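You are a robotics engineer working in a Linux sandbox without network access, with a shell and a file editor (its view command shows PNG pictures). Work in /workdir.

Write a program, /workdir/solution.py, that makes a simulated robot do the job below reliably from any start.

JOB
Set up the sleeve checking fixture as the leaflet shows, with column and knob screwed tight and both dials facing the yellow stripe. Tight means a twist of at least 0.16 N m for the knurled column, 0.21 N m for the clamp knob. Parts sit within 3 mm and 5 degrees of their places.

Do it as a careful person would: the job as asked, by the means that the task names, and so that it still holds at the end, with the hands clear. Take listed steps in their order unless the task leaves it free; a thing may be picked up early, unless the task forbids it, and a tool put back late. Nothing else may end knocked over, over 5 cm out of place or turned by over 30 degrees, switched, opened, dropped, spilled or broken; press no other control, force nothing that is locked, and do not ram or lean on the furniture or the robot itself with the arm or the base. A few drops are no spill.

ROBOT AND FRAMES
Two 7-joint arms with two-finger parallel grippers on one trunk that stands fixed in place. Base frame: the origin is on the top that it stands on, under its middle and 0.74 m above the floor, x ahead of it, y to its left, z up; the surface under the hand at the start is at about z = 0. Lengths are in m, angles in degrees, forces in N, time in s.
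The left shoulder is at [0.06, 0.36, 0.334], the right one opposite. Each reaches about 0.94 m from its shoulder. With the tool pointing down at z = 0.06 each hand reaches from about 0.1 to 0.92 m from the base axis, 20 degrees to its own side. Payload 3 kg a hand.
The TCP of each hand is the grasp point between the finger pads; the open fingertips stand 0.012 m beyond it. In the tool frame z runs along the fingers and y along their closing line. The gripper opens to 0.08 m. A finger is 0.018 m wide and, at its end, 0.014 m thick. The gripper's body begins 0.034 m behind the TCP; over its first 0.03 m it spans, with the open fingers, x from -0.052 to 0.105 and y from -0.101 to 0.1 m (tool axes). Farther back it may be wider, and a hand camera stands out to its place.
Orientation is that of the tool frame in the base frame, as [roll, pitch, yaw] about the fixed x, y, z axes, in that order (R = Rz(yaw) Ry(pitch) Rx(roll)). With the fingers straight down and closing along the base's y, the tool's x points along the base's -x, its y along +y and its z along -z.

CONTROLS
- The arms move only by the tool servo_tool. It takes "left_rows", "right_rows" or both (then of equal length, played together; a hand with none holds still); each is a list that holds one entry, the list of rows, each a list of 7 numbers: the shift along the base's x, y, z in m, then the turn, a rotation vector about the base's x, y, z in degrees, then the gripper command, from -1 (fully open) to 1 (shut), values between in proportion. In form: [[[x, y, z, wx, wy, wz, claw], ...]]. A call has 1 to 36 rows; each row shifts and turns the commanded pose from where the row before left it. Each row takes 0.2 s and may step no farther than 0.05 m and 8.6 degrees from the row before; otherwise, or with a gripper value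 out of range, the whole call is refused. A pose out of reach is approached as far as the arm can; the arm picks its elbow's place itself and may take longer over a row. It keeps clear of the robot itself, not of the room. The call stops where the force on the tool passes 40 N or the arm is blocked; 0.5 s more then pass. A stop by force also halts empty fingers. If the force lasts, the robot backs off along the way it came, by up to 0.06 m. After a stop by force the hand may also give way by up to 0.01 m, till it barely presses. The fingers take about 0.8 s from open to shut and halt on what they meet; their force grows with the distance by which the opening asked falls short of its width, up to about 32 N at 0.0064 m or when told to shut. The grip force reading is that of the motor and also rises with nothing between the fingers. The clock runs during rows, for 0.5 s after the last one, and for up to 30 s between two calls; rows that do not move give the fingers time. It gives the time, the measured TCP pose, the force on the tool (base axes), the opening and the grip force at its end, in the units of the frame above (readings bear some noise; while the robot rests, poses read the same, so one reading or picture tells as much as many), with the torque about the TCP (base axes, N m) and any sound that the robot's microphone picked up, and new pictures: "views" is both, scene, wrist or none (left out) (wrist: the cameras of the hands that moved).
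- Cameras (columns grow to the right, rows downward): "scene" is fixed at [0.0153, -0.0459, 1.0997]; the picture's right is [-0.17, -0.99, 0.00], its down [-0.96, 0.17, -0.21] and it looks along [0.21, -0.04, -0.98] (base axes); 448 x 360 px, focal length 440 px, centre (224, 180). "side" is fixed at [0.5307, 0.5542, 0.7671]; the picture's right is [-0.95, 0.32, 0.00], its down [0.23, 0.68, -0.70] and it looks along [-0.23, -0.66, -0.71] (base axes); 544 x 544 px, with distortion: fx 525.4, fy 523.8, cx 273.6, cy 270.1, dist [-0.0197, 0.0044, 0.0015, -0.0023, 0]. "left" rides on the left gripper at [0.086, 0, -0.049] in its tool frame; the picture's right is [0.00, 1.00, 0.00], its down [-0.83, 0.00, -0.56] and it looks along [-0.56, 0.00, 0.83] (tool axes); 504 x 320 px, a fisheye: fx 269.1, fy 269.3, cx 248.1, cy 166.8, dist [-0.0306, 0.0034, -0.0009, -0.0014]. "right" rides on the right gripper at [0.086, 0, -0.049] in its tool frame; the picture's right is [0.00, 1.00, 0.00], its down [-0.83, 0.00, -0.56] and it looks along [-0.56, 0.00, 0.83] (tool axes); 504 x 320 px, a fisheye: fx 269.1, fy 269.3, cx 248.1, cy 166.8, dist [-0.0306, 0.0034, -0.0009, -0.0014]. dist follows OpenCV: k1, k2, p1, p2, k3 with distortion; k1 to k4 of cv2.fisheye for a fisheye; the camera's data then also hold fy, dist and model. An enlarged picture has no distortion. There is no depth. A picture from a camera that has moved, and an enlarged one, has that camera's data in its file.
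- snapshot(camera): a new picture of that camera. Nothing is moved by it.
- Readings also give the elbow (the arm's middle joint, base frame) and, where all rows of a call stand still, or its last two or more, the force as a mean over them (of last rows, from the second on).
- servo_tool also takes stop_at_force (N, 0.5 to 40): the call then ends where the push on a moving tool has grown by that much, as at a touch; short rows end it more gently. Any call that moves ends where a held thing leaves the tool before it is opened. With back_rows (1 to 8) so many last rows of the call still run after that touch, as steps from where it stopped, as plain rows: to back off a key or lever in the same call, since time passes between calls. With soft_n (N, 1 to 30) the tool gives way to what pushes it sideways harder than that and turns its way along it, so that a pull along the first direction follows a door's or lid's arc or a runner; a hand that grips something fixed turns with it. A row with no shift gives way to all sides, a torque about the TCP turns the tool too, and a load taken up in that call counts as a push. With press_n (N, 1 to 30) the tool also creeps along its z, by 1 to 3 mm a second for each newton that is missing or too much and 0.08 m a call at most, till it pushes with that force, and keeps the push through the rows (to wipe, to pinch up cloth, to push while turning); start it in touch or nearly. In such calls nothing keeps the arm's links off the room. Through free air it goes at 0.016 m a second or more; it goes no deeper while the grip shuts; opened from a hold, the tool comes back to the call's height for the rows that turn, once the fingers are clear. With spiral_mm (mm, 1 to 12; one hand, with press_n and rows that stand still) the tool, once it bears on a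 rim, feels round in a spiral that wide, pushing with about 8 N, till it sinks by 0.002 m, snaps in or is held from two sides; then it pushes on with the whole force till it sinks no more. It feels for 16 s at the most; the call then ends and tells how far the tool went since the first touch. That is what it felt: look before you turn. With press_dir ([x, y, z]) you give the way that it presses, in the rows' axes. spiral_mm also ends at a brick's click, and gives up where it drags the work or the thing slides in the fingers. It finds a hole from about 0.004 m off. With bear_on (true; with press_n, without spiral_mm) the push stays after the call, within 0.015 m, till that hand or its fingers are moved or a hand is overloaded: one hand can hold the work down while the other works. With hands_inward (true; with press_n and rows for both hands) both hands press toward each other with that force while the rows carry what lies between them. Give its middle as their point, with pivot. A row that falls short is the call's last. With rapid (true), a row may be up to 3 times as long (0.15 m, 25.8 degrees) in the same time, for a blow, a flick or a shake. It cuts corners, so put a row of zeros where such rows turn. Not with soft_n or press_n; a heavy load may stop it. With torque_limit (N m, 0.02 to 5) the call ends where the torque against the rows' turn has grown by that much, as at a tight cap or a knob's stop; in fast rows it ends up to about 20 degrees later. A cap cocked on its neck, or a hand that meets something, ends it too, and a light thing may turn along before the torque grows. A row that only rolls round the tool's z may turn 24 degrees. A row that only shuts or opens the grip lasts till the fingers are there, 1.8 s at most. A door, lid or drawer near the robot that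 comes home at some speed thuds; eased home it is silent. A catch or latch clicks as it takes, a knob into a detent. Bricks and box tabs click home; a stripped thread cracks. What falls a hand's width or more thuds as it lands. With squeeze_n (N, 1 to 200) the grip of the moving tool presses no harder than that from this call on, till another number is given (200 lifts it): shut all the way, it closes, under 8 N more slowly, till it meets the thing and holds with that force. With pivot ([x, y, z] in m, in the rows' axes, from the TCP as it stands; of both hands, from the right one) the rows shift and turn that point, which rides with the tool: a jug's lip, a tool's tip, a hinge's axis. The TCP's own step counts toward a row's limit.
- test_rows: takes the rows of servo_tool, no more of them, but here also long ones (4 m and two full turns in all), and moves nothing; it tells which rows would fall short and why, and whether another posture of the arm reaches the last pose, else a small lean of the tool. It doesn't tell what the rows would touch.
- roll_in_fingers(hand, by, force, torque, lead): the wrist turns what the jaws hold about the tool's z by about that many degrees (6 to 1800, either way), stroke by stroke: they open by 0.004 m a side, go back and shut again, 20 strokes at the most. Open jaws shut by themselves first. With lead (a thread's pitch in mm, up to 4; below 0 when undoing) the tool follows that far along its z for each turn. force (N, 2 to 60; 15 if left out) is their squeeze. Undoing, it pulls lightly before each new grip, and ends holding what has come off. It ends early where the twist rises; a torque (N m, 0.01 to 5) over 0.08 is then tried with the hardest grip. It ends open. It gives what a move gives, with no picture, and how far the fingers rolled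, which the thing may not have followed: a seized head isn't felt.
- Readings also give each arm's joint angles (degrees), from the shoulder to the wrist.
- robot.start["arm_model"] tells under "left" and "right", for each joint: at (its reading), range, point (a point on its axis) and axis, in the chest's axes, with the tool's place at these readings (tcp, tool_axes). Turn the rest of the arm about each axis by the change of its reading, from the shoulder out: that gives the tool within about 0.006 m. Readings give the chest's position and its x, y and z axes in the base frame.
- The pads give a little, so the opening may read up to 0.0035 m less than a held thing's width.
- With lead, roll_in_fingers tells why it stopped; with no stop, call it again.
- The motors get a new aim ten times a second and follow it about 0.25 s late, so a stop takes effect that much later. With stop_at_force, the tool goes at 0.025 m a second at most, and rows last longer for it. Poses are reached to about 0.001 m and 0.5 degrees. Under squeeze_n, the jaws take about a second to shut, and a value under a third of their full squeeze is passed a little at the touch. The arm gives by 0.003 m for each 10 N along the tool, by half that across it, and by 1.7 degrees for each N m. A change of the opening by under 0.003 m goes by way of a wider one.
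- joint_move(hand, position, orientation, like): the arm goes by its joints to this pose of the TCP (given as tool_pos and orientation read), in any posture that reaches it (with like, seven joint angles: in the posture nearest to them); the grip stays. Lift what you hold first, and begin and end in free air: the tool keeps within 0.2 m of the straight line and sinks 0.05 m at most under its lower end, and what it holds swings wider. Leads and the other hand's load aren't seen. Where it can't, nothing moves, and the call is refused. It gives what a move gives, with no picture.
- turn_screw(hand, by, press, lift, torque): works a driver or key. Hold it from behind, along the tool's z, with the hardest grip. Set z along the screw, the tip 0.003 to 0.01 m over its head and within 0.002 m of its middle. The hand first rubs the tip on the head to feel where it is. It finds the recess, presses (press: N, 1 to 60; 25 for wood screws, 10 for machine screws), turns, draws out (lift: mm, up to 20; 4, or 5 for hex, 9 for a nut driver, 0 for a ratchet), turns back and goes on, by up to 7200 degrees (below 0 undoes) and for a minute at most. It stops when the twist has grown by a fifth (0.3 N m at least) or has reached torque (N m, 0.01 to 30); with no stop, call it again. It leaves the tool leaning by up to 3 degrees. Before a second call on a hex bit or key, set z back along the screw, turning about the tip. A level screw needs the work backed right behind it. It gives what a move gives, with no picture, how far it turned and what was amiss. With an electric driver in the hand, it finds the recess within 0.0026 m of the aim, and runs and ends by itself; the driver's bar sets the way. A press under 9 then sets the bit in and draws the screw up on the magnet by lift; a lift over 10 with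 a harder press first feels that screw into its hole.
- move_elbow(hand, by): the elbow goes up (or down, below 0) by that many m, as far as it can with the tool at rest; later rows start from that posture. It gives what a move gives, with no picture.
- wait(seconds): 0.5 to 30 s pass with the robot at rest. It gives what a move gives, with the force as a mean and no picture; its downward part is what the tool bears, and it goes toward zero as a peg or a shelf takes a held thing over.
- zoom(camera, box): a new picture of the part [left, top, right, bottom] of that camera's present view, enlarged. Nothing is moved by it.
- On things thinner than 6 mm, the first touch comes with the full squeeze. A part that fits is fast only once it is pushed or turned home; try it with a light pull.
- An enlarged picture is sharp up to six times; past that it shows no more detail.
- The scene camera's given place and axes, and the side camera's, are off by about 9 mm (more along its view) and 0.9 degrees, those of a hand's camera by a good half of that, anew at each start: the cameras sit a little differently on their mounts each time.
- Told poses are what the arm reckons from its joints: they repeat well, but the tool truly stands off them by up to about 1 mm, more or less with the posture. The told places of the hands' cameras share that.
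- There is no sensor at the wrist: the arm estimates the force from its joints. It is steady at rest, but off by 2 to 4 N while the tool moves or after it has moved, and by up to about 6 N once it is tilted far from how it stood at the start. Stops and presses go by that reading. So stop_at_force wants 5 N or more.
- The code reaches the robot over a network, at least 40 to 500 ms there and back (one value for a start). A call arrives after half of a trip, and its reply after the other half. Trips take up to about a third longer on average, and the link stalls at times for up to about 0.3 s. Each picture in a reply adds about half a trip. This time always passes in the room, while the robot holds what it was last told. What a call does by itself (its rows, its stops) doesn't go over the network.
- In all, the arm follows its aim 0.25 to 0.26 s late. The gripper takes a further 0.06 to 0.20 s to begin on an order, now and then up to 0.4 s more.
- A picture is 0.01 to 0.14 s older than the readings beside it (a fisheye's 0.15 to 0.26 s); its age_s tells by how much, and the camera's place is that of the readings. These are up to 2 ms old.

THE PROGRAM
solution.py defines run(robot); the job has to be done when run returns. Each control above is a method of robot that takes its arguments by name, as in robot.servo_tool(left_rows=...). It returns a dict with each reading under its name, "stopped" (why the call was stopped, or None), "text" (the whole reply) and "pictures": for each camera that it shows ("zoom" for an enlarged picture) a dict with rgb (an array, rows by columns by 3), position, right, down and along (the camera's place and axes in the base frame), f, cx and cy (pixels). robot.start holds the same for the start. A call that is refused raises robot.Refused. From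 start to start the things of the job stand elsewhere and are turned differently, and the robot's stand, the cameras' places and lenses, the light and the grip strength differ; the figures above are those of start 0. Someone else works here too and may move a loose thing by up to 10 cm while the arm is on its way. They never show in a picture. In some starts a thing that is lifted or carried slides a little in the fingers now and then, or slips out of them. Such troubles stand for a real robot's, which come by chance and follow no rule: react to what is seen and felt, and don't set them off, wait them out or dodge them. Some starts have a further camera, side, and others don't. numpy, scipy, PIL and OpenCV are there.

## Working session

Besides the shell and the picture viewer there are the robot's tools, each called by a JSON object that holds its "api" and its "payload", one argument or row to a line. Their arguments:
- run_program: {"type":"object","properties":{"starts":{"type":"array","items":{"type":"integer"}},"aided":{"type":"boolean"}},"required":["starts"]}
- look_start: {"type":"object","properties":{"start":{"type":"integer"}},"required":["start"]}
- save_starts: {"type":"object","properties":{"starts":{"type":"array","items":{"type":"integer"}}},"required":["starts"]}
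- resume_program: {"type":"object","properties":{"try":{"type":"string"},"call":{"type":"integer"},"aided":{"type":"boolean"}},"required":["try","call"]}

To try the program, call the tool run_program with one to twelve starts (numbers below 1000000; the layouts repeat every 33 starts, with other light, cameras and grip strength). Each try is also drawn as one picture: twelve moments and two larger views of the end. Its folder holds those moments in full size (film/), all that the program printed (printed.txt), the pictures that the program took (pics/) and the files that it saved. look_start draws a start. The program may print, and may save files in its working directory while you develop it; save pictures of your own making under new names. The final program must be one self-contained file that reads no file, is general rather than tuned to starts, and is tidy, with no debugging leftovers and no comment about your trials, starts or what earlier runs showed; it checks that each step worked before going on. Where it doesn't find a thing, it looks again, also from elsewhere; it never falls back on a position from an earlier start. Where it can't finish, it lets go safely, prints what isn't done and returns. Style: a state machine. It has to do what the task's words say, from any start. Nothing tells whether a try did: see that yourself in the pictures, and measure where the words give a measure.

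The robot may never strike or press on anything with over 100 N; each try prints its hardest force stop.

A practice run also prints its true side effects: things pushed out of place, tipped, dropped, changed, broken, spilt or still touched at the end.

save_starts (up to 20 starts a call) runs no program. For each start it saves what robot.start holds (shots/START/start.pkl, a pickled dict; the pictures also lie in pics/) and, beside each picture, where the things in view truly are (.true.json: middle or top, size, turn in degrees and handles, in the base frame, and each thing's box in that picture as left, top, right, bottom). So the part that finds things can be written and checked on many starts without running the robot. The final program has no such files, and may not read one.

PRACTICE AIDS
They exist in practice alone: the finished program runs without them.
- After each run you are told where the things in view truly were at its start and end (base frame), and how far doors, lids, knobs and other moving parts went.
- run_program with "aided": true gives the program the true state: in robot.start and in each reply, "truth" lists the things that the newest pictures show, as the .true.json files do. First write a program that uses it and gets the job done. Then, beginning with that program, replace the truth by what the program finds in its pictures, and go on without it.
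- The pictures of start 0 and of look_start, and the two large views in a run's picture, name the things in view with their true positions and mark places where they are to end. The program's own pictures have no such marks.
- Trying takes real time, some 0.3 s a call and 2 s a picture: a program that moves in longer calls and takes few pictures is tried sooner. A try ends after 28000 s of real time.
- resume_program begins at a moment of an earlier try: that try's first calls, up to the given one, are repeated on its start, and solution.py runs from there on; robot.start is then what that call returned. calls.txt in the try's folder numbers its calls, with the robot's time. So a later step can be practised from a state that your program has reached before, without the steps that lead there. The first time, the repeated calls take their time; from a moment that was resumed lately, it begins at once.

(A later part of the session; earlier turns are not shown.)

```bash
cd /workdir && ls && wc -l src/*.py && cat build.sh
```

```text
__pycache__
bak
build.sh
devhooks.py
devlib.py
dv.py
ed.py
exp.py
fake.py
lg.sh
mont.py
old
pics
rep.py
runs
shots
solution.py
src
start0
t1.py
t2.py
t3.py
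t4.py
tmp
    94 src/a_head.py
   205 src/b_shapes.py
   106 src/bb_parts.py
   120 src/c_arm.py
   308 src/d_vision.py
   189 src/f_hand.py
   199 src/g_cell.py
   317 src/h_find.py
   132 src/i_survey.py
   289 src/j_plan.py
   433 src/k_job.py
  2392 total
#!/bin/bash
# build.sh dev|final
cd /workdir
if [ "$1" = final ]; then cat src/*.py | grep -v '#dev$' > solution.py; else cat src/*.py devhooks.py > solution.py; fi
python3 -m py_compile solution.py && wc -l solution.py
```

```bash
cd /workdir && cp -r src bak/src_0110 && cat src/a_head.py src/b_shapes.py src/bb_parts.py
```

```text
"""Sets up the sleeve checking fixture with a two-armed robot."""
import itertools
from contextlib import suppress
from dataclasses import dataclass, field
from enum import Enum, auto
from functools import cache, cached_property

import cv2
import numpy as np
from scipy.optimize import least_squares
from scipy.spatial.transform import Rotation

MM = 0.001
X, Y, Z = np.eye(3)


# ---------------------------------------------------------------- poses

def dot(a, b):
    return np.einsum("...i,...i->...", a, b)


def unit(v):
    v = np.asarray(v, float)
    return v / (np.sqrt(dot(v, v))[..., None] + 1e-12)


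def turn(axis, degrees):
    return Rotation.from_rotvec(unit(axis) * np.radians(degrees)).as_matrix()


def pose(position=(0, 0, 0), rotation=None):
    T = np.eye(4)
    T[:3, 3] = position
    if rotation is not None:
        T[:3, :3] = rotation
    return T


def inverse(T):
    return pose(-T[:3, :3].T @ T[:3, 3], T[:3, :3].T)


def apply(T, points):
    return np.asarray(points) @ T[:3, :3].T + T[:3, 3]


def apply_all(poses, vectors, shift=True):
    return vectors @ poses[:, :3, :3].transpose(0, 2, 1) + (poses[:, None, :3, 3] if shift else 0)


def shifted(T, by):
    return pose(T[:3, 3] + by, T[:3, :3])


def axes(z, x):
    """The rotation with this z axis whose x axis is nearest to x."""
    z = unit(z)
    y = unit(np.cross(z, x))
    return np.column_stack([np.cross(y, z), y, z])


def aligning(a, b):
    """The smallest rotation that takes direction a to direction b."""
    return turn(np.cross(a, b) + 1e-12 * Y, angle(a, b))


def angle(a, b):
    return float(np.degrees(np.arccos(np.clip(unit(a) @ unit(b), -1, 1))))


def heading(degrees):
    return np.array([np.cos(np.radians(degrees)), np.sin(np.radians(degrees)), 0.0])


def rotation_vector(R):
    return Rotation.from_matrix(R).as_rotvec()


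def nudge(step):
    """The pose of a small step: three shifts, then a rotation vector."""
    return pose(step[:3], Rotation.from_rotvec(step[3:]).as_matrix())


def distance(a, b):
    return float(np.linalg.norm(np.asarray(a) - np.asarray(b)))


def upright(T):
    return pose(T[:3, 3], aligning(T[:3, 2], Z) @ T[:3, :3])


SPINS = np.array([pose(rotation=turn(Z, degrees)) for degrees in range(0, 360, 15)])


# ---------------------------------------------------------------- shapes

@dataclass
class Solid:
    """A box, or a cylinder about its z axis; half holds its half sizes."""
    pose: np.ndarray
    half: np.ndarray
    round: bool = False

    def moved(self, T):
        return Solid(T @ self.pose, self.half, self.round)

    def local(self, points):
        """The x, y and z of the points in the solid's frame."""
        points = np.asarray(points, float)
        turned_back = self.pose[:3, :3].T @ (points - self.pose[:3, 3]).reshape(-1, 3).T
        return turned_back.reshape(3, *points.shape[:-1])

    def gap(self, points):
        """Signed distance of the points from the surface."""
        x, y, z = np.abs(self.local(points))
        if self.round:
            x, y = np.sqrt(x * x + y * y), 0.0
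        x, y, z = x - self.half[0], y - self.half[1], z - self.half[2]
        outside = np.sqrt(np.maximum(x, 0) ** 2 + np.maximum(y, 0) ** 2 + np.maximum(z, 0) ** 2)
        return outside + np.minimum(np.maximum(np.maximum(x, y), z), 0)

    def hides(self, points, eye, slack=0.3 * MM):
        """Whether the solid stands between each point and the eye."""
        starts, half = self.local(points), self.half - slack
        ways = [end - start + 1e-12 for start, end in zip(starts, self.local(eye))]
        first, last = 0.0, 1.0
        for k in (2,) if self.round else (0, 1, 2):
            middle, reach = -starts[k] / ways[k], half[k] / np.abs(ways[k])
            first, last = np.maximum(first, middle - reach), np.minimum(last, middle + reach)
        if self.round:
            (x, y, _), (dx, dy, _) = starts, ways
            length = dx * dx + dy * dy
            middle = -(x * dx + y * dy) / length
            reach = np.sqrt(np.maximum(middle ** 2 - (x * x + y * y - half[0] ** 2) / length, 0))
            first, last = np.maximum(first, middle - reach), np.minimum(last, middle + reach)
        return first < last

    def skin(self, spacing):
        """Points spread over the surface."""
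        ticks = [np.linspace(-h, h, int(np.ceil(2 * h / spacing)) + 1) for h in self.half]
        if self.round:
            points = []
            for r in ticks[0][ticks[0] >= -1e-9]:
                around = np.linspace(0, 2 * np.pi, int(2 * np.pi * r / spacing) + 6, endpoint=False)
                for z in (ticks[2] if r > self.half[0] - 1e-9 else ticks[2][[0, -1]]):
                    points.append(np.column_stack([r * np.cos(around), r * np.sin(around), 0 * around + z]))
            return apply(self.pose, np.vstack(points))
        grid = np.stack(np.meshgrid(*ticks), axis=-1).reshape(-1, 3)
        return apply(self.pose, grid[(np.abs(grid) > self.half - 1e-9).any(axis=1)])


def box(xs, ys, zs):
    """The box between these limits in mm."""
    limits = np.sort(np.array([xs, ys, zs], float), axis=1) * MM
    return Solid(pose(limits.mean(axis=1)), (limits[:, 1] - limits[:, 0]) / 2)


def cylinder(radius, zs, at=(0, 0)):
    """The upright cylinder of these measures in mm."""
    solid = box((at[0] - radius, at[0] + radius), (at[1] - radius, at[1] + radius), zs)
    solid.round = True
    return solid


def rod(start, end, radius):
    """The cylinder round a line, reaching a little beyond its ends."""
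    half = distance(start, end) / 2 + 0.7 * radius
    return Solid(pose((start + end) / 2, aligning(Z, end - start)), np.array([radius, radius, half]), True)


def clearance(solids, points, radii=0.0, reach=0.05):
    """The least gap, up to reach, between the solids and balls; the last axis but one counts the balls."""
    gaps = np.full(points.shape[:-1], reach)
    flat = points.reshape(-1, 3)
    low, high = flat.min(axis=0), flat.max(axis=0)
    for solid in solids:
        extent = np.abs(solid.pose[:3, :3]) @ solid.half + reach + np.max(radii)
        if (solid.pose[:3, 3] + extent > low).all() and (solid.pose[:3, 3] - extent < high).all():
            gaps = np.minimum(gaps, solid.gap(points) - radii)
    return gaps.min(axis=-1)


class Shape:
    """What a thing looks like and the room it takes up; built from measures in mm.

    An edge sample is a point, its direction, the normals of the two faces that meet there and
    the weight it has when both faces are seen. A patch is a point on a face with its colour.
    The spine is a stretch of the z axis inside a shiny rod, which shows glints rather than an outline.
    """

    def __init__(self, spacing=2.0, spine=()):
        self.spacing, self.spine = spacing, np.outer(spine, MM * Z)
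        self.solids, self.edge_list, self.patch_list = [], [], []

    def add_edges(self, frame, points, directions, one, other, weight):
        points = np.asarray(points, float)
        vectors = [np.broadcast_to(v, points.shape) @ frame[:3, :3].T for v in (directions, one, other)]
        self.edge_list.append(np.column_stack([apply(frame, points * MM), *vectors, np.full(len(points), weight)]))

    def add_patches(self, frame, points, normals, colour):
        if colour:
            normals = np.broadcast_to(normals, np.shape(points)) @ frame[:3, :3].T
            self.patch_list.append((apply(frame, np.asarray(points) * MM), normals, colour))

    def spokes(self, radius):
        around = np.linspace(0, 2 * np.pi, max(12, int(2 * np.pi * radius / self.spacing)), endpoint=False)
        return np.column_stack([np.cos(around), np.sin(around), 0 * around])

    def circle(self, radius, centre, weight=1.0, normal=Z):
        """A circle drawn on, or a hole in, a level face."""
        out = self.spokes(radius)
        self.add_edges(np.eye(4), out * radius + centre, np.cross(Z, out), normal, normal, weight)
        return self

    def line(self, start, end, one=Z, other=Z, weight=1.0):
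        count = max(2, int(distance(start, end) / self.spacing))
        points = np.linspace(start, end, count + 2)[1:-1]
        self.add_edges(np.eye(4), points, unit(np.subtract(end, start)), one, other, weight)
        return self

    def outline(self, corners, normal=Z, weight=1.0):
        """A polygon drawn on a face."""
        for start, end in zip(corners, corners[1:] + corners[:1]):
            self.line(start, end, normal, normal, weight)
        return self

    def block(self, xs, ys, zs, colour=None, crease=0.5):
        self.solids.append(box(xs, ys, zs))
        limits = np.array([xs, ys, zs], float)
        for along in range(3):
            a, b = (along + 1) % 3, (along + 2) % 3
            for i, j in itertools.product((0, 1), repeat=2):
                ends = limits.T.copy()
                ends[:, a], ends[:, b] = limits[a, i], limits[b, j]
                self.line(*ends, np.eye(3)[a] * (2 * i - 1), np.eye(3)[b] * (2 * j - 1), crease)
        grid = np.meshgrid(np.linspace(*xs, 14)[1:-1], np.linspace(*ys, 8)[1:-1])
        for level, normal in zip(zs, (-Z, Z)):
            self.add_patches(np.eye(4), np.column_stack([grid[0].ravel(), grid[1].ravel(), np.full(72, level)]),
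                             normal, colour)
        return self

    def lathe(self, profile, solids, frame=np.eye(4), crease=0.5):
        """A turned body. The profile goes (radius, height, colour from here on) outward, up and inward."""
        self.solids += [cylinder(r, (low, high)).moved(frame) for r, low, high in solids]
        corners = np.array([corner[:2] for corner in profile], float)
        steps = np.diff(corners, axis=0)
        normals = unit(np.column_stack([steps[:, 1], -steps[:, 0]]))
        for k, (radius, height) in enumerate(corners):
            if radius > 0:
                out = self.spokes(radius)
                one, other = (normals[np.clip(i, 0, len(normals) - 1)] for i in (k - 1, k))
                self.add_edges(frame, out * radius + Z * height, np.cross(Z, out), out * one[0] + Z * one[1],
                               out * other[0] + Z * other[1], crease)
        for corner, step, normal, entry in zip(corners, steps, normals, profile):
            count = int(np.linalg.norm(step) / self.spacing)
            for radius, height in corner + step * ((np.arange(count) + 0.5) / max(count, 1))[:, None]:
                out = self.spokes(radius / 2)
                self.add_patches(frame, out * radius + Z * height, out * normal[0] + Z * normal[1],
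                                 entry[2] if len(entry) > 2 else None)
                if normal[0] > 0.99:
                    out = np.array([heading(a) for a in range(0, 360, 10)])
                    self.add_edges(frame, out * radius + Z * height, Z, out @ turn(Z, 5), out @ turn(Z, -5), 0)
        return self

    def done(self):
        random = np.random.default_rng(0)
        edges = random.permutation(np.vstack(self.edge_list))
        self.points, self.directions, self.one, self.other = np.split(edges[:, :12], 4, axis=1)
        self.crease = edges[:, 12]
        self.patches = {}
        for colour in {entry[2] for entry in self.patch_list}:
            chosen = [entry for entry in self.patch_list if entry[2] == colour]
            points, normals = (np.vstack([entry[k] for entry in chosen]) for k in (0, 1))
            some = random.random(len(points)) < 120 / sum(len(entry[0]) for entry in self.patch_list)
            self.patches[colour] = points[some], normals[some]
        self.middle = (self.points.min(axis=0) + self.points.max(axis=0)) / 2
        self.radius = np.linalg.norm(self.points - self.middle, axis=1).max()
        self.loose = self.radius < 0.1
        self.skin = np.vstack([solid.skin(max(4 * MM, self.radius / 12)) for solid in self.solids])
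        self.balls = self.covering_balls()
        return self

    def covering_balls(self):
        sizes = np.ptp(self.skin, axis=0)
        ordered = self.skin[np.argsort(self.skin[:, sizes.argmax()])]
        pieces = np.array_split(ordered, int(round(sizes.max() / np.median(sizes))))
        middles = [(piece.min(axis=0) + piece.max(axis=0)) / 2 for piece in pieces]
        return np.array([[*middle, np.linalg.norm(piece - middle, axis=1).max()]
                         for piece, middle in zip(pieces, middles)])

    def placed(self, T):
        return [solid.moved(T) for solid in self.solids]

    def hides_own(self, points, eye):
        hidden = np.zeros(points.shape[:-1], bool)
        for solid in self.solids:
            hidden |= solid.hides(points, eye) & (solid.gap(points) > -0.8 * MM)
        return hidden


# ---------------------------------------------------------------- the things of the job, in mm

BASE_TOP = 22
BASE_HOLES = {"rest": [(-28, 0), (14, 24.25), (14, -24.25)], "centre": (0, 0), "pillar": (0, -76), "stud": (0, 76)}
STRIPE = (-53.7, -42.3), (-60.3, 60.3)
PIN_BLOCK_TOP = 19
PIN_BLOCK_HOLES = [("pillar", 5, 50, 13), ("spigot", 5, -50, 22), ("bush", 68, 40, 13), ("bush", 68, -40, 13),
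                   ("button", -55, 62, 10), ("button", -55, 0, 10), ("button", -55, -62, 10)]
BUSH_SPACING = 26.5
DIAL_CENTRE = 64
LEAFLET_PANEL = 80.3
LEAFLET_SLOPE = pose((-96 * MM, 0, 3 * MM), turn(Y, -60))


def rectangle(xs, ys, z):
    return [(xs[0], ys[0], z), (xs[1], ys[0], z), (xs[1], ys[1], z), (xs[0], ys[1], z)]


def base_shape():
    """The stripe is on the -x side."""
    shape = Shape().block((-57.7, 50.3), (-105, 105), (0, BASE_TOP), crease=0.1)
    shape.solids += [box((-57.7, 50.3), (-128, 128), (0, 6)), cylinder(5, (0, 36), BASE_HOLES["stud"])]
    shape.solids += [cylinder(5, (0, 11), (x, y)) for x in (-42, 34) for y in (-118, 118)]
    for hole in (*BASE_HOLES["rest"], BASE_HOLES["centre"], BASE_HOLES["pillar"]):
        shape.circle(7.4, (*hole, BASE_TOP))
    return shape.outline(rectangle(*STRIPE, BASE_TOP)).done()


def pin_block_shape():
    shape = Shape(3).block((-92, 92), (-95, 95), (0, PIN_BLOCK_TOP), crease=0.2)
    for kind, x, y, ring in PIN_BLOCK_HOLES:
        shape.circle(ring, (x, y, PIN_BLOCK_TOP)).circle(7.3 if kind == "bush" else 5.7, (x, y, PIN_BLOCK_TOP))
    return shape.done()


def parts_board_shape():
    shape = Shape(3).block((-122, 122), (-120, 120), (0, 8), crease=0.2).block((71, 103), (-75, 75), (8, 48))
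    for y in (75, -45):
        shape.block((-112, -72), (y - 5, y + 5), (8, 18))
    for x, y, z, radius in ((3, 0, 8, 31), (-2, 85, 8, 16), (10, -85.5, 8, 20), (-44, -85.5, 8, 16),
                            (87, 42, 48, 4.5), (87, -42, 48, 4.5)):
        shape.circle(radius, (x, y, z))
    return shape.done()


def leaflet_shape():
    """A sheet that leans away from the robot, with its grid of panels."""
    sheet = Shape(5).outline(rectangle((0, 297), (-210, 210), 0)).outline(rectangle((7.5, 269), (-200, 200), 0))
    for x in (95, 183):
        sheet.line((x, -200, 0), (x, 200, 0))
    for y in LEAFLET_PANEL * np.array([-1.5, -0.5, 0.5, 1.5]):
        sheet.line((95, y, 0), (269, y, 0))
    shape = Shape()
    for edges in sheet.edge_list:
        shape.add_edges(LEAFLET_SLOPE, edges[:, :3] / MM, edges[:, 3:6], Z, Z, 1.0)
    shape.solids = [box((0, 302), (-214, 214), (-150, 3)).moved(LEAFLET_SLOPE), box((-97, 97), (-210, 210), (0, 4))]
    return shape.done()


def bridge_shape():
    shape = Shape().block((-14, 14), (-92, 92), (0, 12), "blue", crease=0.3)
    for y, radius in ((76, 5.5), (BUSH_SPACING, 7.1)):
        for side, (z, normal) in itertools.product((-1, 1), ((0, -Z), (12, Z))):
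            shape.circle(radius, (0, side * y, z), normal=normal)
    return shape.done()


def dial_shape():
    """The stem runs up the z axis from the tip, and the face looks along -x."""
    shape = Shape(1.5, range(2, 37, 2))
    shape.lathe([(1, 0), (2, 1), (2, 13), (4, 14), (4, 37), (6.5, 37), (6.5, 43)],
                [(2, 0, 13), (4, 13, 37), (6.5, 37, 44)])
    shape.lathe([(3.5, 85), (3.5, 91.5), (0, 92)], [(3.5, 84, 92)])
    return shape.lathe([(0, -9, "grey"), (19.5, -9), (20.5, -8), (20.5, 3), (22, 3, "dark"), (22, 9, "dark"),
                        (19.3, 9, "pale"), (0, 9)], [(20.5, -9, 3), (22, 3, 9)],
                       pose(Z * DIAL_CENTRE * MM, turn(Y, -90)), 0.3).done()


def knob_shape():
    shape = Shape(1.5).circle(5, (0, 0, 0), 4, -Z)
    return shape.lathe([(5, 0, "red"), (16.4, 0, "red"), (16.4, 16.5), (14, 19, "red"), (0, 19)], [(16.4, 0, 19)]).done()


def turned(profile, solids, spacing=1.5):
    return Shape(spacing).lathe(profile, solids).done()


SHAPES = {
    "base": base_shape(), "pin block": pin_block_shape(), "parts board": parts_board_shape(),
    "leaflet": leaflet_shape(), "bridge": bridge_shape(), "dial": dial_shape(), "knob": knob_shape(),
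    "button": turned([(0, 0), (3.8, 0), (5, 1.2), (5, 13), (7, 13, "brass"), (7, 23.2), (6.2, 24, "brass"), (0, 24)],
                     [(5, 0, 13), (7, 13, 24)], 1.0),
    "spigot": turned([(0, 0), (3.8, 0), (5, 1.2), (5, 13, "orange"), (18.6, 13, "orange"), (18.6, 32),
                      (16.6, 34, "orange"), (0, 34)], [(5, 0, 13), (18.6, 13, 34)]),
    "column": turned([(5, 0, "dark"), (13, 0, "dark"), (13, 58, "dark"), (5, 58), (5, 88), (4, 89, "grey"), (0, 89)],
                     [(13, 0, 58), (5, 58, 89)]),
    "pillar": turned([(0, 0), (5, 0), (5, 13), (10, 13), (10, 71, "grey"), (4.9, 71), (4.9, 85), (3.1, 88, "grey"),
                      (0, 88)], [(5, 0, 13), (10, 13, 71), (4.9, 71, 88)]),
    "sleeve": turned([(19, 0), (28, 0), (28, 19, "green"), (28, 24), (28, 30, "grey"), (25, 30), (25, 24, "grey"),
                      (19.2, 18.3), (19, 0)], [(28, 0, 30)]),
    "washer": turned([(5.3, 0), (13, 0), (13, 7.4), (12.4, 8, "grey"), (5.6, 8), (5.3, 0)], [(13, 0, 8)], 1.2),
    "bush": turned([(4.3, 0, "brass"), (6.8, 0, "brass"), (6.8, 11, "brass"), (10, 11, "brass"), (10, 19.4),
                    (9.4, 20, "brass"), (5.2, 20), (4.3, 19), (4.3, 0)], [(6.8, 0, 11), (10, 11, 20)], 1.0),
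}
```

```bash
cd /workdir && cat src/c_arm.py src/f_hand.py src/g_cell.py
```

```text
# ---------------------------------------------------------------- arm kinematics

EASY_POSTURE = np.radians([0, -10, 0, 120, 0, 50, -30])
JOINT_MARGIN = np.radians(5)
FULL_OPENING = 80 * MM
TOOL_DOWN = np.diag([-1.0, 1.0, -1.0])
PALM = [box((-23, 23), (-101, 101), (-100, -34)), box((-32, 32), (-70, 70), (-100, -42)),
        box((-54, -30), (-18, 18), (-84, -47)), box((30, 96), (-8, 8), (-95, -62)),
        box((76, 117), (-15, 15), (-91, -50))]
WRIST_BALLS = MM * np.array([(0, 0, -135, 55), (0, 0, -200, 58), (0, 0, -245, 52)])
HAND_BALLS = MM * np.array([(0, 0, -5, 22), (0, 42, -8, 26), (0, -42, -8, 26), (0, 0, -68, 50), (0, 66, -66, 46),
                            (0, -66, -66, 46), (52, 0, -76, 24), (96, 0, -70, 26)])


def fingers(opening):
    inner = opening / 2 / MM
    return [box((-half, half), side * np.array([inner + near, inner + far]), zs) for side in (-1, 1)
            for half, near, far, zs in ((9, 0, 14.5, (-6, 12)), (10.5, 2, 20, (-20, -6)), (10.5, 2, 26, (-36, -20)))]


class Arm:
    """Forward and inverse kinematics, for many postures at once."""

    def __init__(self, model, chest):
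        self.at = np.radians(model["at"])
        self.low, self.high = np.radians(model["range"]).T
        self.points = np.array(model["point"]) + chest
        self.axes = unit(model["axis"])
        tool_axes = np.array(model["tool_axes"])
        self.tool = pose(np.array(model["tcp"]) + chest, axes(tool_axes[2], tool_axes[0]))
        self.cross = np.array([np.cross(np.eye(3), a) for a in self.axes])

    def chain(self, q):
        """Joint points, joint axes and tool pose of postures q (n by 7)."""
        n = len(q)
        R, p = np.tile(np.eye(3), (n, 1, 1)), np.zeros((n, 3))
        points, directions = np.empty((n, 7, 3)), np.empty((n, 7, 3))
        for j in range(7):
            points[:, j] = R @ self.points[j] + p
            directions[:, j] = R @ self.axes[j]
            a, K = (q[:, j] - self.at[j])[:, None, None], self.cross[j]
            R = R @ (np.eye(3) + np.sin(a) * K + (1 - np.cos(a)) * (K @ K))
            p = points[:, j] - R @ self.points[j]
        T = np.tile(np.eye(4), (n, 1, 1))
        T[:, :3, :3] = R @ self.tool[:3, :3]
        T[:, :3, 3] = R @ self.tool[:3, 3] + p
        return points, directions, T

    def solve(self, goals, q, rounds=40, ease=0.15):
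        """Postures near q that reach the goal poses, and which of them do."""
        q = np.array(q, float)
        low, high = self.low + JOINT_MARGIN, self.high - JOINT_MARGIN
        for k in range(rounds + 1):
            points, directions, T = self.chain(q)
            spin = rotation_vector(goals[:, :3, :3] @ T[:, :3, :3].transpose(0, 2, 1))
            error = np.hstack([goals[:, :3, 3] - T[:, :3, 3], 0.25 * spin])
            if k == rounds:
                return q, np.linalg.norm(error, axis=1) < 1 * MM
            J = np.concatenate([np.cross(directions, T[:, None, :3, 3] - points), 0.25 * directions], axis=2)
            free = np.where((q <= low) | (q >= high), 0.05, 1.0) if k % 4 else np.ones_like(q)
            drift = -free * self.strain_slope(q) * (ease if k < rounds - 6 else 0)
            rest = error - np.einsum("nji,nj->ni", J, drift)
            A = np.einsum("nji,nj,njk->nik", J, free, J) + 2e-4 * np.eye(6)
            step = drift + free * np.einsum("nji,ni->nj", J, np.linalg.solve(A, rest[..., None])[..., 0])
            step *= np.minimum(1, 0.4 / (np.abs(step).max(axis=1, keepdims=True) + 1e-9))
            q = np.clip(q + step, low, high)

    def strain(self, q):
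        """How awkward postures are: elbow off to the side, joints near their ends."""
        near = np.maximum(0, 1 - np.minimum(q - self.low, self.high - q) / 0.5)
        return 0.5 * q[:, 2] ** 2 + 0.25 * q[:, 4] ** 2 + 2 * (near ** 2).sum(axis=1)

    def strain_slope(self, q):
        slope = 8 * (np.maximum(0, 1 - (self.high - q) / 0.5) - np.maximum(0, 1 - (q - self.low) / 0.5))
        return np.clip(slope + q * [0, 0, 1, 0, 0.5, 0, 0], -2, 2)

    def seeds(self, goals):
        """Starting postures for each goal: facing it, the last joint either way round."""
        away = goals[:, :2, 3] - self.points[0, :2]
        q = np.tile(EASY_POSTURE, (len(goals), 1))
        q[:, 0] = np.clip(np.arctan2(away[:, 1], away[:, 0]) * self.axes[0, 2], -2.5, 2.5)
        result = []
        for roll, wrist in ((-2.6, 0), (-0.8, 0), (1.0, 0), (-1.8, 1.3), (0.3, 1.3), (-1.8, -1.3), (0.3, -1.3)):
            q[:, 6], q[:, 4] = roll, wrist
            result.append(q.copy())
        for roll, wrist in ((-2.0, 2.2), (1.0, 2.2), (-2.5, -2.2), (0.3, -2.2)):
            q[:, 1], q[:, 3], q[:, 4], q[:, 5], q[:, 6] = 0.3, 2.8, wrist, 0.0, roll
            result.append(q.copy())
        return np.stack(result, axis=1)

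    def postures(self, goals):
        """For each goal pose, several postures and their strain (infinite where it is missed)."""
        seeds = self.seeds(goals)
        n, k = seeds.shape[:2]
        q, reached = self.solve(np.repeat(goals, k, axis=0), seeds.reshape(-1, 7))
        return q.reshape(n, k, 7), np.where(reached, self.strain(q), np.inf).reshape(n, k)

    def balls(self, q, carried=np.zeros((0, 4))):
        """Centres and radii of balls that cover the arm from the elbow on, and those that the tool carries."""
        points, directions, T = self.chain(q)
        elbow, wrist, bulge = points[:, 3], points[:, 4], 0.07 * directions[:, 5]
        links = [points[:, 2], elbow, (2 * elbow + wrist) / 3, (elbow + 2 * wrist) / 3, wrist, wrist + bulge,
                 wrist - bulge]
        on_tool = np.vstack([WRIST_BALLS, carried])
        return (np.concatenate([np.stack(links, axis=1), apply_all(T, on_tool[:, :3])], axis=1),
                np.r_[0.1, 0.11, 0.1, 0.1, 0.065, 0.06, 0.06, on_tool[:, 3]])

    def links(self, q):
        points, directions, T = (value[0] for value in self.chain(q[None]))
        return [rod(points[1] - 0.085 * directions[1], points[1] + 0.085 * directions[1], 0.07),
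                rod(points[1], points[2], 0.085), rod(points[2], points[3], 0.1), rod(points[3], points[4], 0.085),
                rod(points[4] - 0.06 * directions[5], points[4] + 0.06 * directions[5], 0.06),
                rod(apply(T, -0.14 * Z), apply(T, -0.23 * Z), 0.055)]

    def stand(self):
        """The foot and the column on it."""
        x, y, z = self.points[0] / MM
        return [cylinder(76, (0, 140), (x, y)), box((x - 160, x - 20), (y - 96, y + 96), (0, 110)),
                cylinder(68, (140, z + 60), (x, y))]


# ---------------------------------------------------------------- moving a hand

TRAVEL_MARGIN = 0.02
AIM_BELOW_AXIS = 10
CAMERA_ON_TOOL = MM * np.array([86, 0, -49])
HAND_CORNERS = np.vstack([solid.skin(25 * MM) for solid in PALM + fingers(FULL_OPENING / 2)])


class Setback(Exception):
    """A move did not go as planned; the job takes stock and tries again."""


class Slip(Setback):
    def __init__(self, thing, place):
        super().__init__(f"the {thing.kind} slipped out of the fingers")
        self.thing, self.place = thing, place


def loaded_hand(shape, hold):
    """Balls that cover the hand and a part that it holds."""
    return np.vstack([HAND_BALLS, np.column_stack([apply(hold, shape.balls[:, :3]), shape.balls[:, 3]])])


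class Hand:
    """One arm with its gripper and camera."""

    def __init__(self, name, robot, readings):
        self.name, self.robot, self.readings = name, robot, readings
        self.arm = Arm(readings["arm_model"][name], np.array(readings["chest position"]))
        camera = robot.start["pictures"][name]
        self.calibration, self.drift = Calibration(), np.zeros(3)
        self.mount = pose(CAMERA_ON_TOOL, self.tool[:3, :3].T @ camera_pose(camera)[:3, :3])
        self.lens = camera["f"], np.array([camera["cx"], camera["cy"]]), np.array(camera["rgb"].shape[1::-1])
        self.asked_opening = self.opening
        self.held, self.hold, self.held_width = None, None, 0.0
        self.stands, self.shunned = [], []

    def reading(self, name):
        return self.readings[f"{self.name}_{name}"]

    @property
    def tool(self):
        rotation = Rotation.from_euler("xyz", self.reading("orientation"), degrees=True)
        return pose(self.reading("tool_pos") + self.calibration.offset + self.drift, rotation.as_matrix())

    @property
    def posture(self):
        return np.radians(self.reading("joint angles"))

    @property
    def opening(self):
        return self.reading("finger_gap")

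    def solids(self):
        return self.arm.links(self.posture) + [solid.moved(self.tool) for solid in PALM + fingers(self.opening)]

    def call(self, control, **arguments):
        reply = getattr(self.robot, control)(**arguments)
        self.readings.update(reply)
        if self.held and ("left the tool" in (reply["stopped"] or "") or self.opening < self.held_width - 6 * MM):
            lost, self.held = self.held, None
            raise Slip(lost, self.tool[:3, 3])
        return reply

    def play(self, steps, **options):
        """Plays rows of shifts and turns with the opening last asked for."""
        claw = float(np.clip(1 - 2 * self.asked_opening / FULL_OPENING, -1, 1))
        rows = [[*map(float, step), claw] for step in steps]
        return self.call("servo_tool", **{f"{self.name}_rows": [rows]}, **options)

    def slide(self, goal, stride=0.03, twist=7.0, **options):
        """Moves the tool straight toward a pose; returns why it was stopped, if it was."""
        here = self.tool
        way = np.r_[goal[:3, 3] - here[:3, 3], np.degrees(rotation_vector(goal[:3, :3] @ here[:3, :3].T))]
        count = int(max(np.linalg.norm(way[:3]) / stride, np.linalg.norm(way[3:]) / twist)) + 1
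        for done in range(0, count, 36):
            stopped = self.play([way / count] * min(36, count - done), **options)["stopped"]
            if stopped:
                return stopped
        return None

    def creep(self, goal, force=14):
        """Slides slowly through what should be free air."""
        stopped = self.slide(goal, stop_at_force=force)
        if stopped or not self.at(goal):
            raise Setback(f"the {self.name} hand was held up: {stopped}")

    def at(self, goal, shift=3 * MM, degrees=2.5):
        miss = inverse(goal) @ self.tool
        return np.linalg.norm(miss[:3, 3]) < shift and np.linalg.norm(rotation_vector(miss[:3, :3])) < np.radians(degrees)

    def set_opening(self, opening, **options):
        self.asked_opening = opening
        self.play([np.zeros(6)], **options)

    def swing(self, q):
        """Goes to a posture by the joints."""
        goal = self.arm.chain(q[None])[2][0]
        orientation = Rotation.from_matrix(goal[:3, :3]).as_euler("xyz", degrees=True)
        try:
            reply = self.call("joint_move", hand=self.name, position=goal[:3, 3].tolist(),
                              orientation=orientation.tolist(), like=np.degrees(q).tolist())
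        except self.robot.Refused as refusal:
            raise Setback(f"the {self.name} arm finds no way: {refusal}") from None
        if reply["stopped"] or not self.at(goal, 10 * MM, 5):
            raise Setback(f"the {self.name} arm did not arrive: {reply['stopped']}")

    def carried_balls(self):
        return HAND_BALLS if self.held is None else loaded_hand(self.held.shape, self.hold)

    def room(self, q, solids):
        """The least gap between the solids and the arm, for each of these postures."""
        return clearance(solids, *self.arm.balls(q, self.carried_balls()))

    def reluctance(self, tools):
        """A cost for tool poses close to the arms' stands, or like one at which something went wrong."""
        gaps = clearance(self.stands, apply_all(tools, HAND_CORNERS), reach=35 * MM)
        costs = np.where(gaps > 12 * MM, 400 * (35 * MM - gaps), np.inf)
        for T in self.shunned:
            alike = np.einsum("nij,ij->n", tools[:, :3, :3], T[:3, :3]) > 1 + 2 * np.cos(np.radians(20))
            costs += 6 * (alike & (np.linalg.norm(tools[:, :3, 3] - T[:3, 3], axis=1) < 0.02))
        return costs

    def vias(self, start, goal, solids):
        """Free postures beside and above the direct way, with the tool pointing down; the shortest detours first."""
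        random = np.random.default_rng(0)
        q = start + np.clip(random.uniform(-0.2, 1.2, (160, 1)), 0, 1) * (goal - start)
        tools = self.arm.chain(q)[2]
        tools[:, :3, 3] += random.uniform(0.1, 1, (160, 1)) * random.normal([0, 0, 0.15], [0.12, 0.12, 0.06], (160, 3))
        q = self.arm.solve(tools, q, 12)[0]
        q = q[(self.room(q, solids) > TRAVEL_MARGIN) & (self.arm.chain(q)[2][:, 2, 2] < 0.1)]
        return q[np.argsort(np.linalg.norm(q - start, axis=1) + np.linalg.norm(q - goal, axis=1))]

    def route(self, goal, solids):
        """Postures to go through on a free way to the goal posture, or None."""
        start = self.posture
        along = np.linspace(0, 1, 17)
        tight = np.minimum(self.room(np.array([start, goal]), solids) - 5 * MM, TRAVEL_MARGIN)

        def free(one, other, at_one=TRAVEL_MARGIN, at_other=TRAVEL_MARGIN):
            need = np.interp(along, [0, 0.3, 0.7, 1], [at_one, TRAVEL_MARGIN, TRAVEL_MARGIN, at_other])
            return (self.room(one + along[:, None] * (other - one), solids) > need).all()

        if free(start, goal, *tight):
            return [goal]
        firsts, lasts = [], []
        for via in self.vias(start, goal, solids):
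            out, home = free(start, via, at_one=tight[0]), free(via, goal, at_other=tight[1])
            if out and home:
                return [via, goal]
            firsts += [via] * int(out)
            lasts += [via] * int(home)
        return next(([*pair, goal] for pair in itertools.product(firsts[:10], lasts[:10]) if free(*pair)), None)

    def follow(self, route):
        """Goes through the postures in legs so short that the tool keeps near a straight line."""
        along = np.linspace(0, 1, 9)[:, None]
        ahead = list(route)
        while ahead:
            start = self.posture
            path = self.arm.chain(start + along * (ahead[0] - start))[2][:, :3, 3]
            off_line = np.linalg.norm(path - (path[0] + along * (path[-1] - path[0])), axis=1).max()
            if off_line > 0.12 or path[:, 2].min() < path[[0, -1], 2].min() - 0.03:
                ahead.insert(0, (start + ahead[0]) / 2)
            else:
                self.swing(ahead.pop(0))

    def viewing_pose(self, target, span, yaw, elevation):
        """The tool pose from which the camera sees the target at this distance, heading and angle of dip."""
        ray = self.mount[:3, :3] @ turn(X, -AIM_BELOW_AXIS) @ Z
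        rotation = turn(Z, yaw) @ turn(Y, elevation - 90 + angle(ray, Z)) @ TOOL_DOWN
        return pose(target - rotation @ (span * ray + self.mount[:3, 3]), rotation)

    def picture(self, target, radius, blockers):
        """An enlarged picture of a ball round the target, once the arm has come to rest.

        The camera's told place also corrects the tool's, which drifts a little with the posture.
        """
        self.call("wait", seconds=0.5)
        f, centre, size = self.lens
        p = apply(inverse(self.tool @ self.mount @ self.calibration.mount_fix), target)
        half = np.clip(f * np.arctan(radius / np.linalg.norm(p)), 42, size.min() / 2)
        middle = np.clip(centre + f * np.radians(angle(p, Z)) * unit(p[:2]), half, size - half)
        reply = self.robot.zoom(camera=self.name, box=np.rint([*middle - half, *middle + half]).astype(int).tolist())
        picture = Picture(reply["pictures"]["zoom"], self.calibration, blockers)
        self.drift += picture.told[:3, 3] + self.calibration.offset - apply(self.tool, CAMERA_ON_TOOL)
        return picture


# ---------------------------------------------------------------- the work cell

TABLE = box((-300, 1200), (-1000, 1000), (-100, 0))
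CAMERA_POLE = [cylinder(55, (0, 110), (-10, 0)), box((-70, 60), (-35, 35), (60, 110)), cylinder(30, (0, 1100), (-15, 0))]
CLUTTER = box((-300, 1200), (-1000, 1000), (-100, 105))
UNEXPLORED = [box((0, 310), (-1000, 1000), (-400, 0)).moved(pose(0.53 * X) @ LEAFLET_SLOPE),
              box((660, 1200), (-1000, 1000), (0, 1200))]


@dataclass(eq=False)
class Thing:
    kind: str
    pose: np.ndarray
    score: float = 0.0
    fitted: bool = False
    mishaps: int = 0

    @property
    def shape(self):
        return SHAPES[self.kind]

    @property
    def middle(self):
        return apply(self.pose, self.shape.middle)

    def solids(self):
        return self.shape.placed(self.pose)


@dataclass(eq=False)
class Seat:
    """A part's place on the base, in mm: how deep it goes onto what receives it, and how far it may fall home."""
    kind: str
    place: tuple
    receiver: str
    depth: float
    drop: float = 0.0
    twist: float = 0.0
    pose: np.ndarray | None = None
    filled_by: Thing | None = None
    tries: int = 0

    def height_of(self, thing):
        """How far above its home a part is that has entered this seat; infinite if it hasn't."""
        off = thing.middle - apply(self.pose, thing.shape.middle)
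        lean = angle(thing.pose[:3, 2], Z)
        entered = (thing.kind == self.kind and np.linalg.norm(off[:2]) < 4 * MM and -3 < off[2] / MM < self.depth
                   and (min(lean, 180 - lean) if self.kind in ("bridge", "washer") else lean) < 8)
        return off[2] if entered else np.inf


def seats_on(base):
    """The seats in the leaflet's order."""
    stud, bushes = BASE_HOLES["stud"], (BUSH_SPACING, -BUSH_SPACING)
    seats = [*(Seat("button", (*hole, 9), "base", 13, 7.5) for hole in BASE_HOLES["rest"]),
             Seat("spigot", (*BASE_HOLES["centre"], 9), "base", 13, 4.5),
             Seat("column", (*stud, 22), "base", 14, twist=0.24),
             Seat("pillar", (*BASE_HOLES["pillar"], 9), "base", 13, 1.5),
             Seat("sleeve", (0, 0, 33), "spigot", 10, 3),
             Seat("bridge", (0, 0, 80), "column", 31, 3),
             Seat("washer", (*stud, 92), "column", 19, 9),
             Seat("knob", (*stud, 100), "column", 11, twist=0.3),
             *(Seat("bush", (0, y, 81), "bridge", 11, 4.5) for y in bushes),
             *(Seat("dial", (0, y, 64), "bush", 37, 9) for y in bushes)]
    for seat in seats:
        seat.pose = base.pose @ pose(MM * np.array(seat.place))
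    return seats


class Cell:
    """Both arms and all that is known of the table. One arm works while the other is parked."""

    def __init__(self, robot):
        readings = dict(robot.start)
        self.hands = [Hand(name, robot, readings) for name in ("left", "right")]
        self.things, self.seats, self.outline = [], [], None
        stands = [solid for hand in self.hands for solid in hand.arm.stand()]
        self.fixed = [TABLE, *CAMERA_POLE, *stands]
        for hand in self.hands:
            hand.stands = stands
        self.parking = {hand: self.parking_posture(hand) for hand in self.hands}

    @staticmethod
    def parking_posture(hand):
        foot = hand.arm.points[0] * [1, 1, 0]
        outward = 25 * np.sign(foot[1])
        q, strain = hand.arm.postures(pose(foot + 0.33 * heading(outward) + 0.45 * Z, turn(Z, outward) @ TOOL_DOWN)[None])
        return q[0, strain.argmin()]

    def other(self, hand):
        return self.hands[hand is self.hands[0]]

    def of_kind(self, *kinds):
        return [thing for thing in self.things if thing.kind in kinds]

    def loose_parts(self):
        return [thing for thing in self.things if thing.shape.loose and not thing.fitted]

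    def open_seats(self, kind):
        return [seat for seat in self.seats if seat.kind == kind and seat.filled_by is None]

    def forget(self, thing):
        self.things = [other for other in self.things if other is not thing]

    def on_table(self, point, margin=5 * MM):
        return cv2.pointPolygonTest(self.outline, (float(point[0]), float(point[1])), True) > margin

    def solids(self, but=()):
        """The things on the table and the robot's fixed parts."""
        held = [hand.held for hand in self.hands]
        return self.fixed + [solid for thing in self.things if thing not in but and thing not in held
                             for solid in thing.solids()]

    def bounds(self):
        """The room behind the leaflet is out of bounds."""
        for leaflet in self.of_kind("leaflet"):
            return [box(((leaflet.middle[0] + 0.11) / MM, 1200), (-1000, 1000), (0, 1200))]
        return UNEXPLORED

    def obstacles(self, hand, but=()):
        """All that this hand must keep off once the other one is parked."""
        other = self.other(hand)
        parked = self.parking[other]
        tool = other.arm.chain(parked[None])[2][0]
        return (self.solids(but) + self.bounds() + other.arm.links(parked)
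                + [solid.moved(tool) for solid in PALM + fingers(FULL_OPENING)])

    def is_parked(self, hand):
        return np.abs(hand.posture - self.parking[hand]).max() < 0.2

    def park(self, hand):
        if not self.is_parked(hand):
            self.go(hand, self.parking[hand], self.solids() + self.bounds() + self.other(hand).solids())

    def travel(self, hand, q):
        self.park(self.other(hand))
        self.go(hand, q, self.obstacles(hand))

    @staticmethod
    def go(hand, q, obstacles):
        route = hand.route(q, obstacles + [CLUTTER])
        if route is None:
            raise Setback(f"no free way for the {hand.name} arm")
        hand.follow(route)

    def picture(self, hand, target, radius):
        picture = hand.picture(target, radius, [solid for each in self.hands for solid in each.solids()])
        self.explain(picture)
        return picture

    def explain(self, picture):
        for board in self.of_kind("pin block", "parts board"):
            picture.claim(board.shape, board.pose)

    def viewpoints(self, hand, target, span, elevations, apart_from, subject):
        """Postures from which this hand sees the target, each with its cost."""
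        choices = list(itertools.product(range(0, 360, 30), elevations))
        tools = np.array([hand.viewing_pose(target, span, yaw, elevation) for yaw, elevation in choices])
        eyes = (tools @ hand.mount)[:, :3, 3]
        costs = np.array([2.5 * elevations.index(elevation) for _, elevation in choices])
        for picture in apart_from:
            costs += [0.3 * max(0.0, 40 - angle(eye - target, picture.eye - target)) for eye in eyes]
        obstacles = self.obstacles(hand, but=[subject])
        spots = target + 0.012 * np.array([X, Y, -X, -Y]) + 0.004 * Z
        for solid in obstacles:
            costs += 3 * (solid.hides(spots, eyes[:, None]) & (solid.gap(spots) > 0)).sum(axis=1)
        q, strain = hand.arm.postures(tools)
        costs = costs[:, None] + strain + 0.6 * np.abs(q - hand.posture).max(axis=2) + 1.5 * self.is_parked(hand)
        q, costs = q.reshape(-1, 7), costs.ravel()
        costs[hand.room(q, obstacles + [CLUTTER]) < TRAVEL_MARGIN] = np.inf
        best = costs.reshape(strain.shape).argmin(axis=1) + strain.shape[1] * np.arange(len(tools))
        return [(costs[k], hand, q[k]) for k in best if np.isfinite(costs[k])]

    def look(self, target, radius, span=0.28, elevations=(80, 62), apart_from=(), subject=None, hands=None):
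        """A picture of the target from the best free viewpoint; the first elevations are preferred."""
        hands = hands or [hand for hand in self.hands if distance(target, hand.arm.points[0]) < 1.0]
        views = []
        for extra in (0, 1, 2):
            views += [(cost + 2 * extra, hand, q) for each in hands for cost, hand, q in
                      self.viewpoints(each, target, span + 0.08 * extra, elevations, apart_from, subject)]
            views.sort(key=lambda view: view[0])
            if views and views[0][0] < 6 + 2 * extra:
                break
        for _, hand, q in views[:6]:
            try:
                self.travel(hand, q)
            except Setback:
                continue
            return self.picture(hand, target, radius)
        return None

    def rise(self):
        """Takes both hands straight up, clear of the table, and parks them."""
        for hand in self.hands:
            hand.slide(shifted(hand.tool, Z * max(0.0, 0.36 - hand.tool[2, 3])))
        for hand in sorted(self.hands, key=lambda each: distance(each.posture, self.parking[each])):
            self.park(hand)
```

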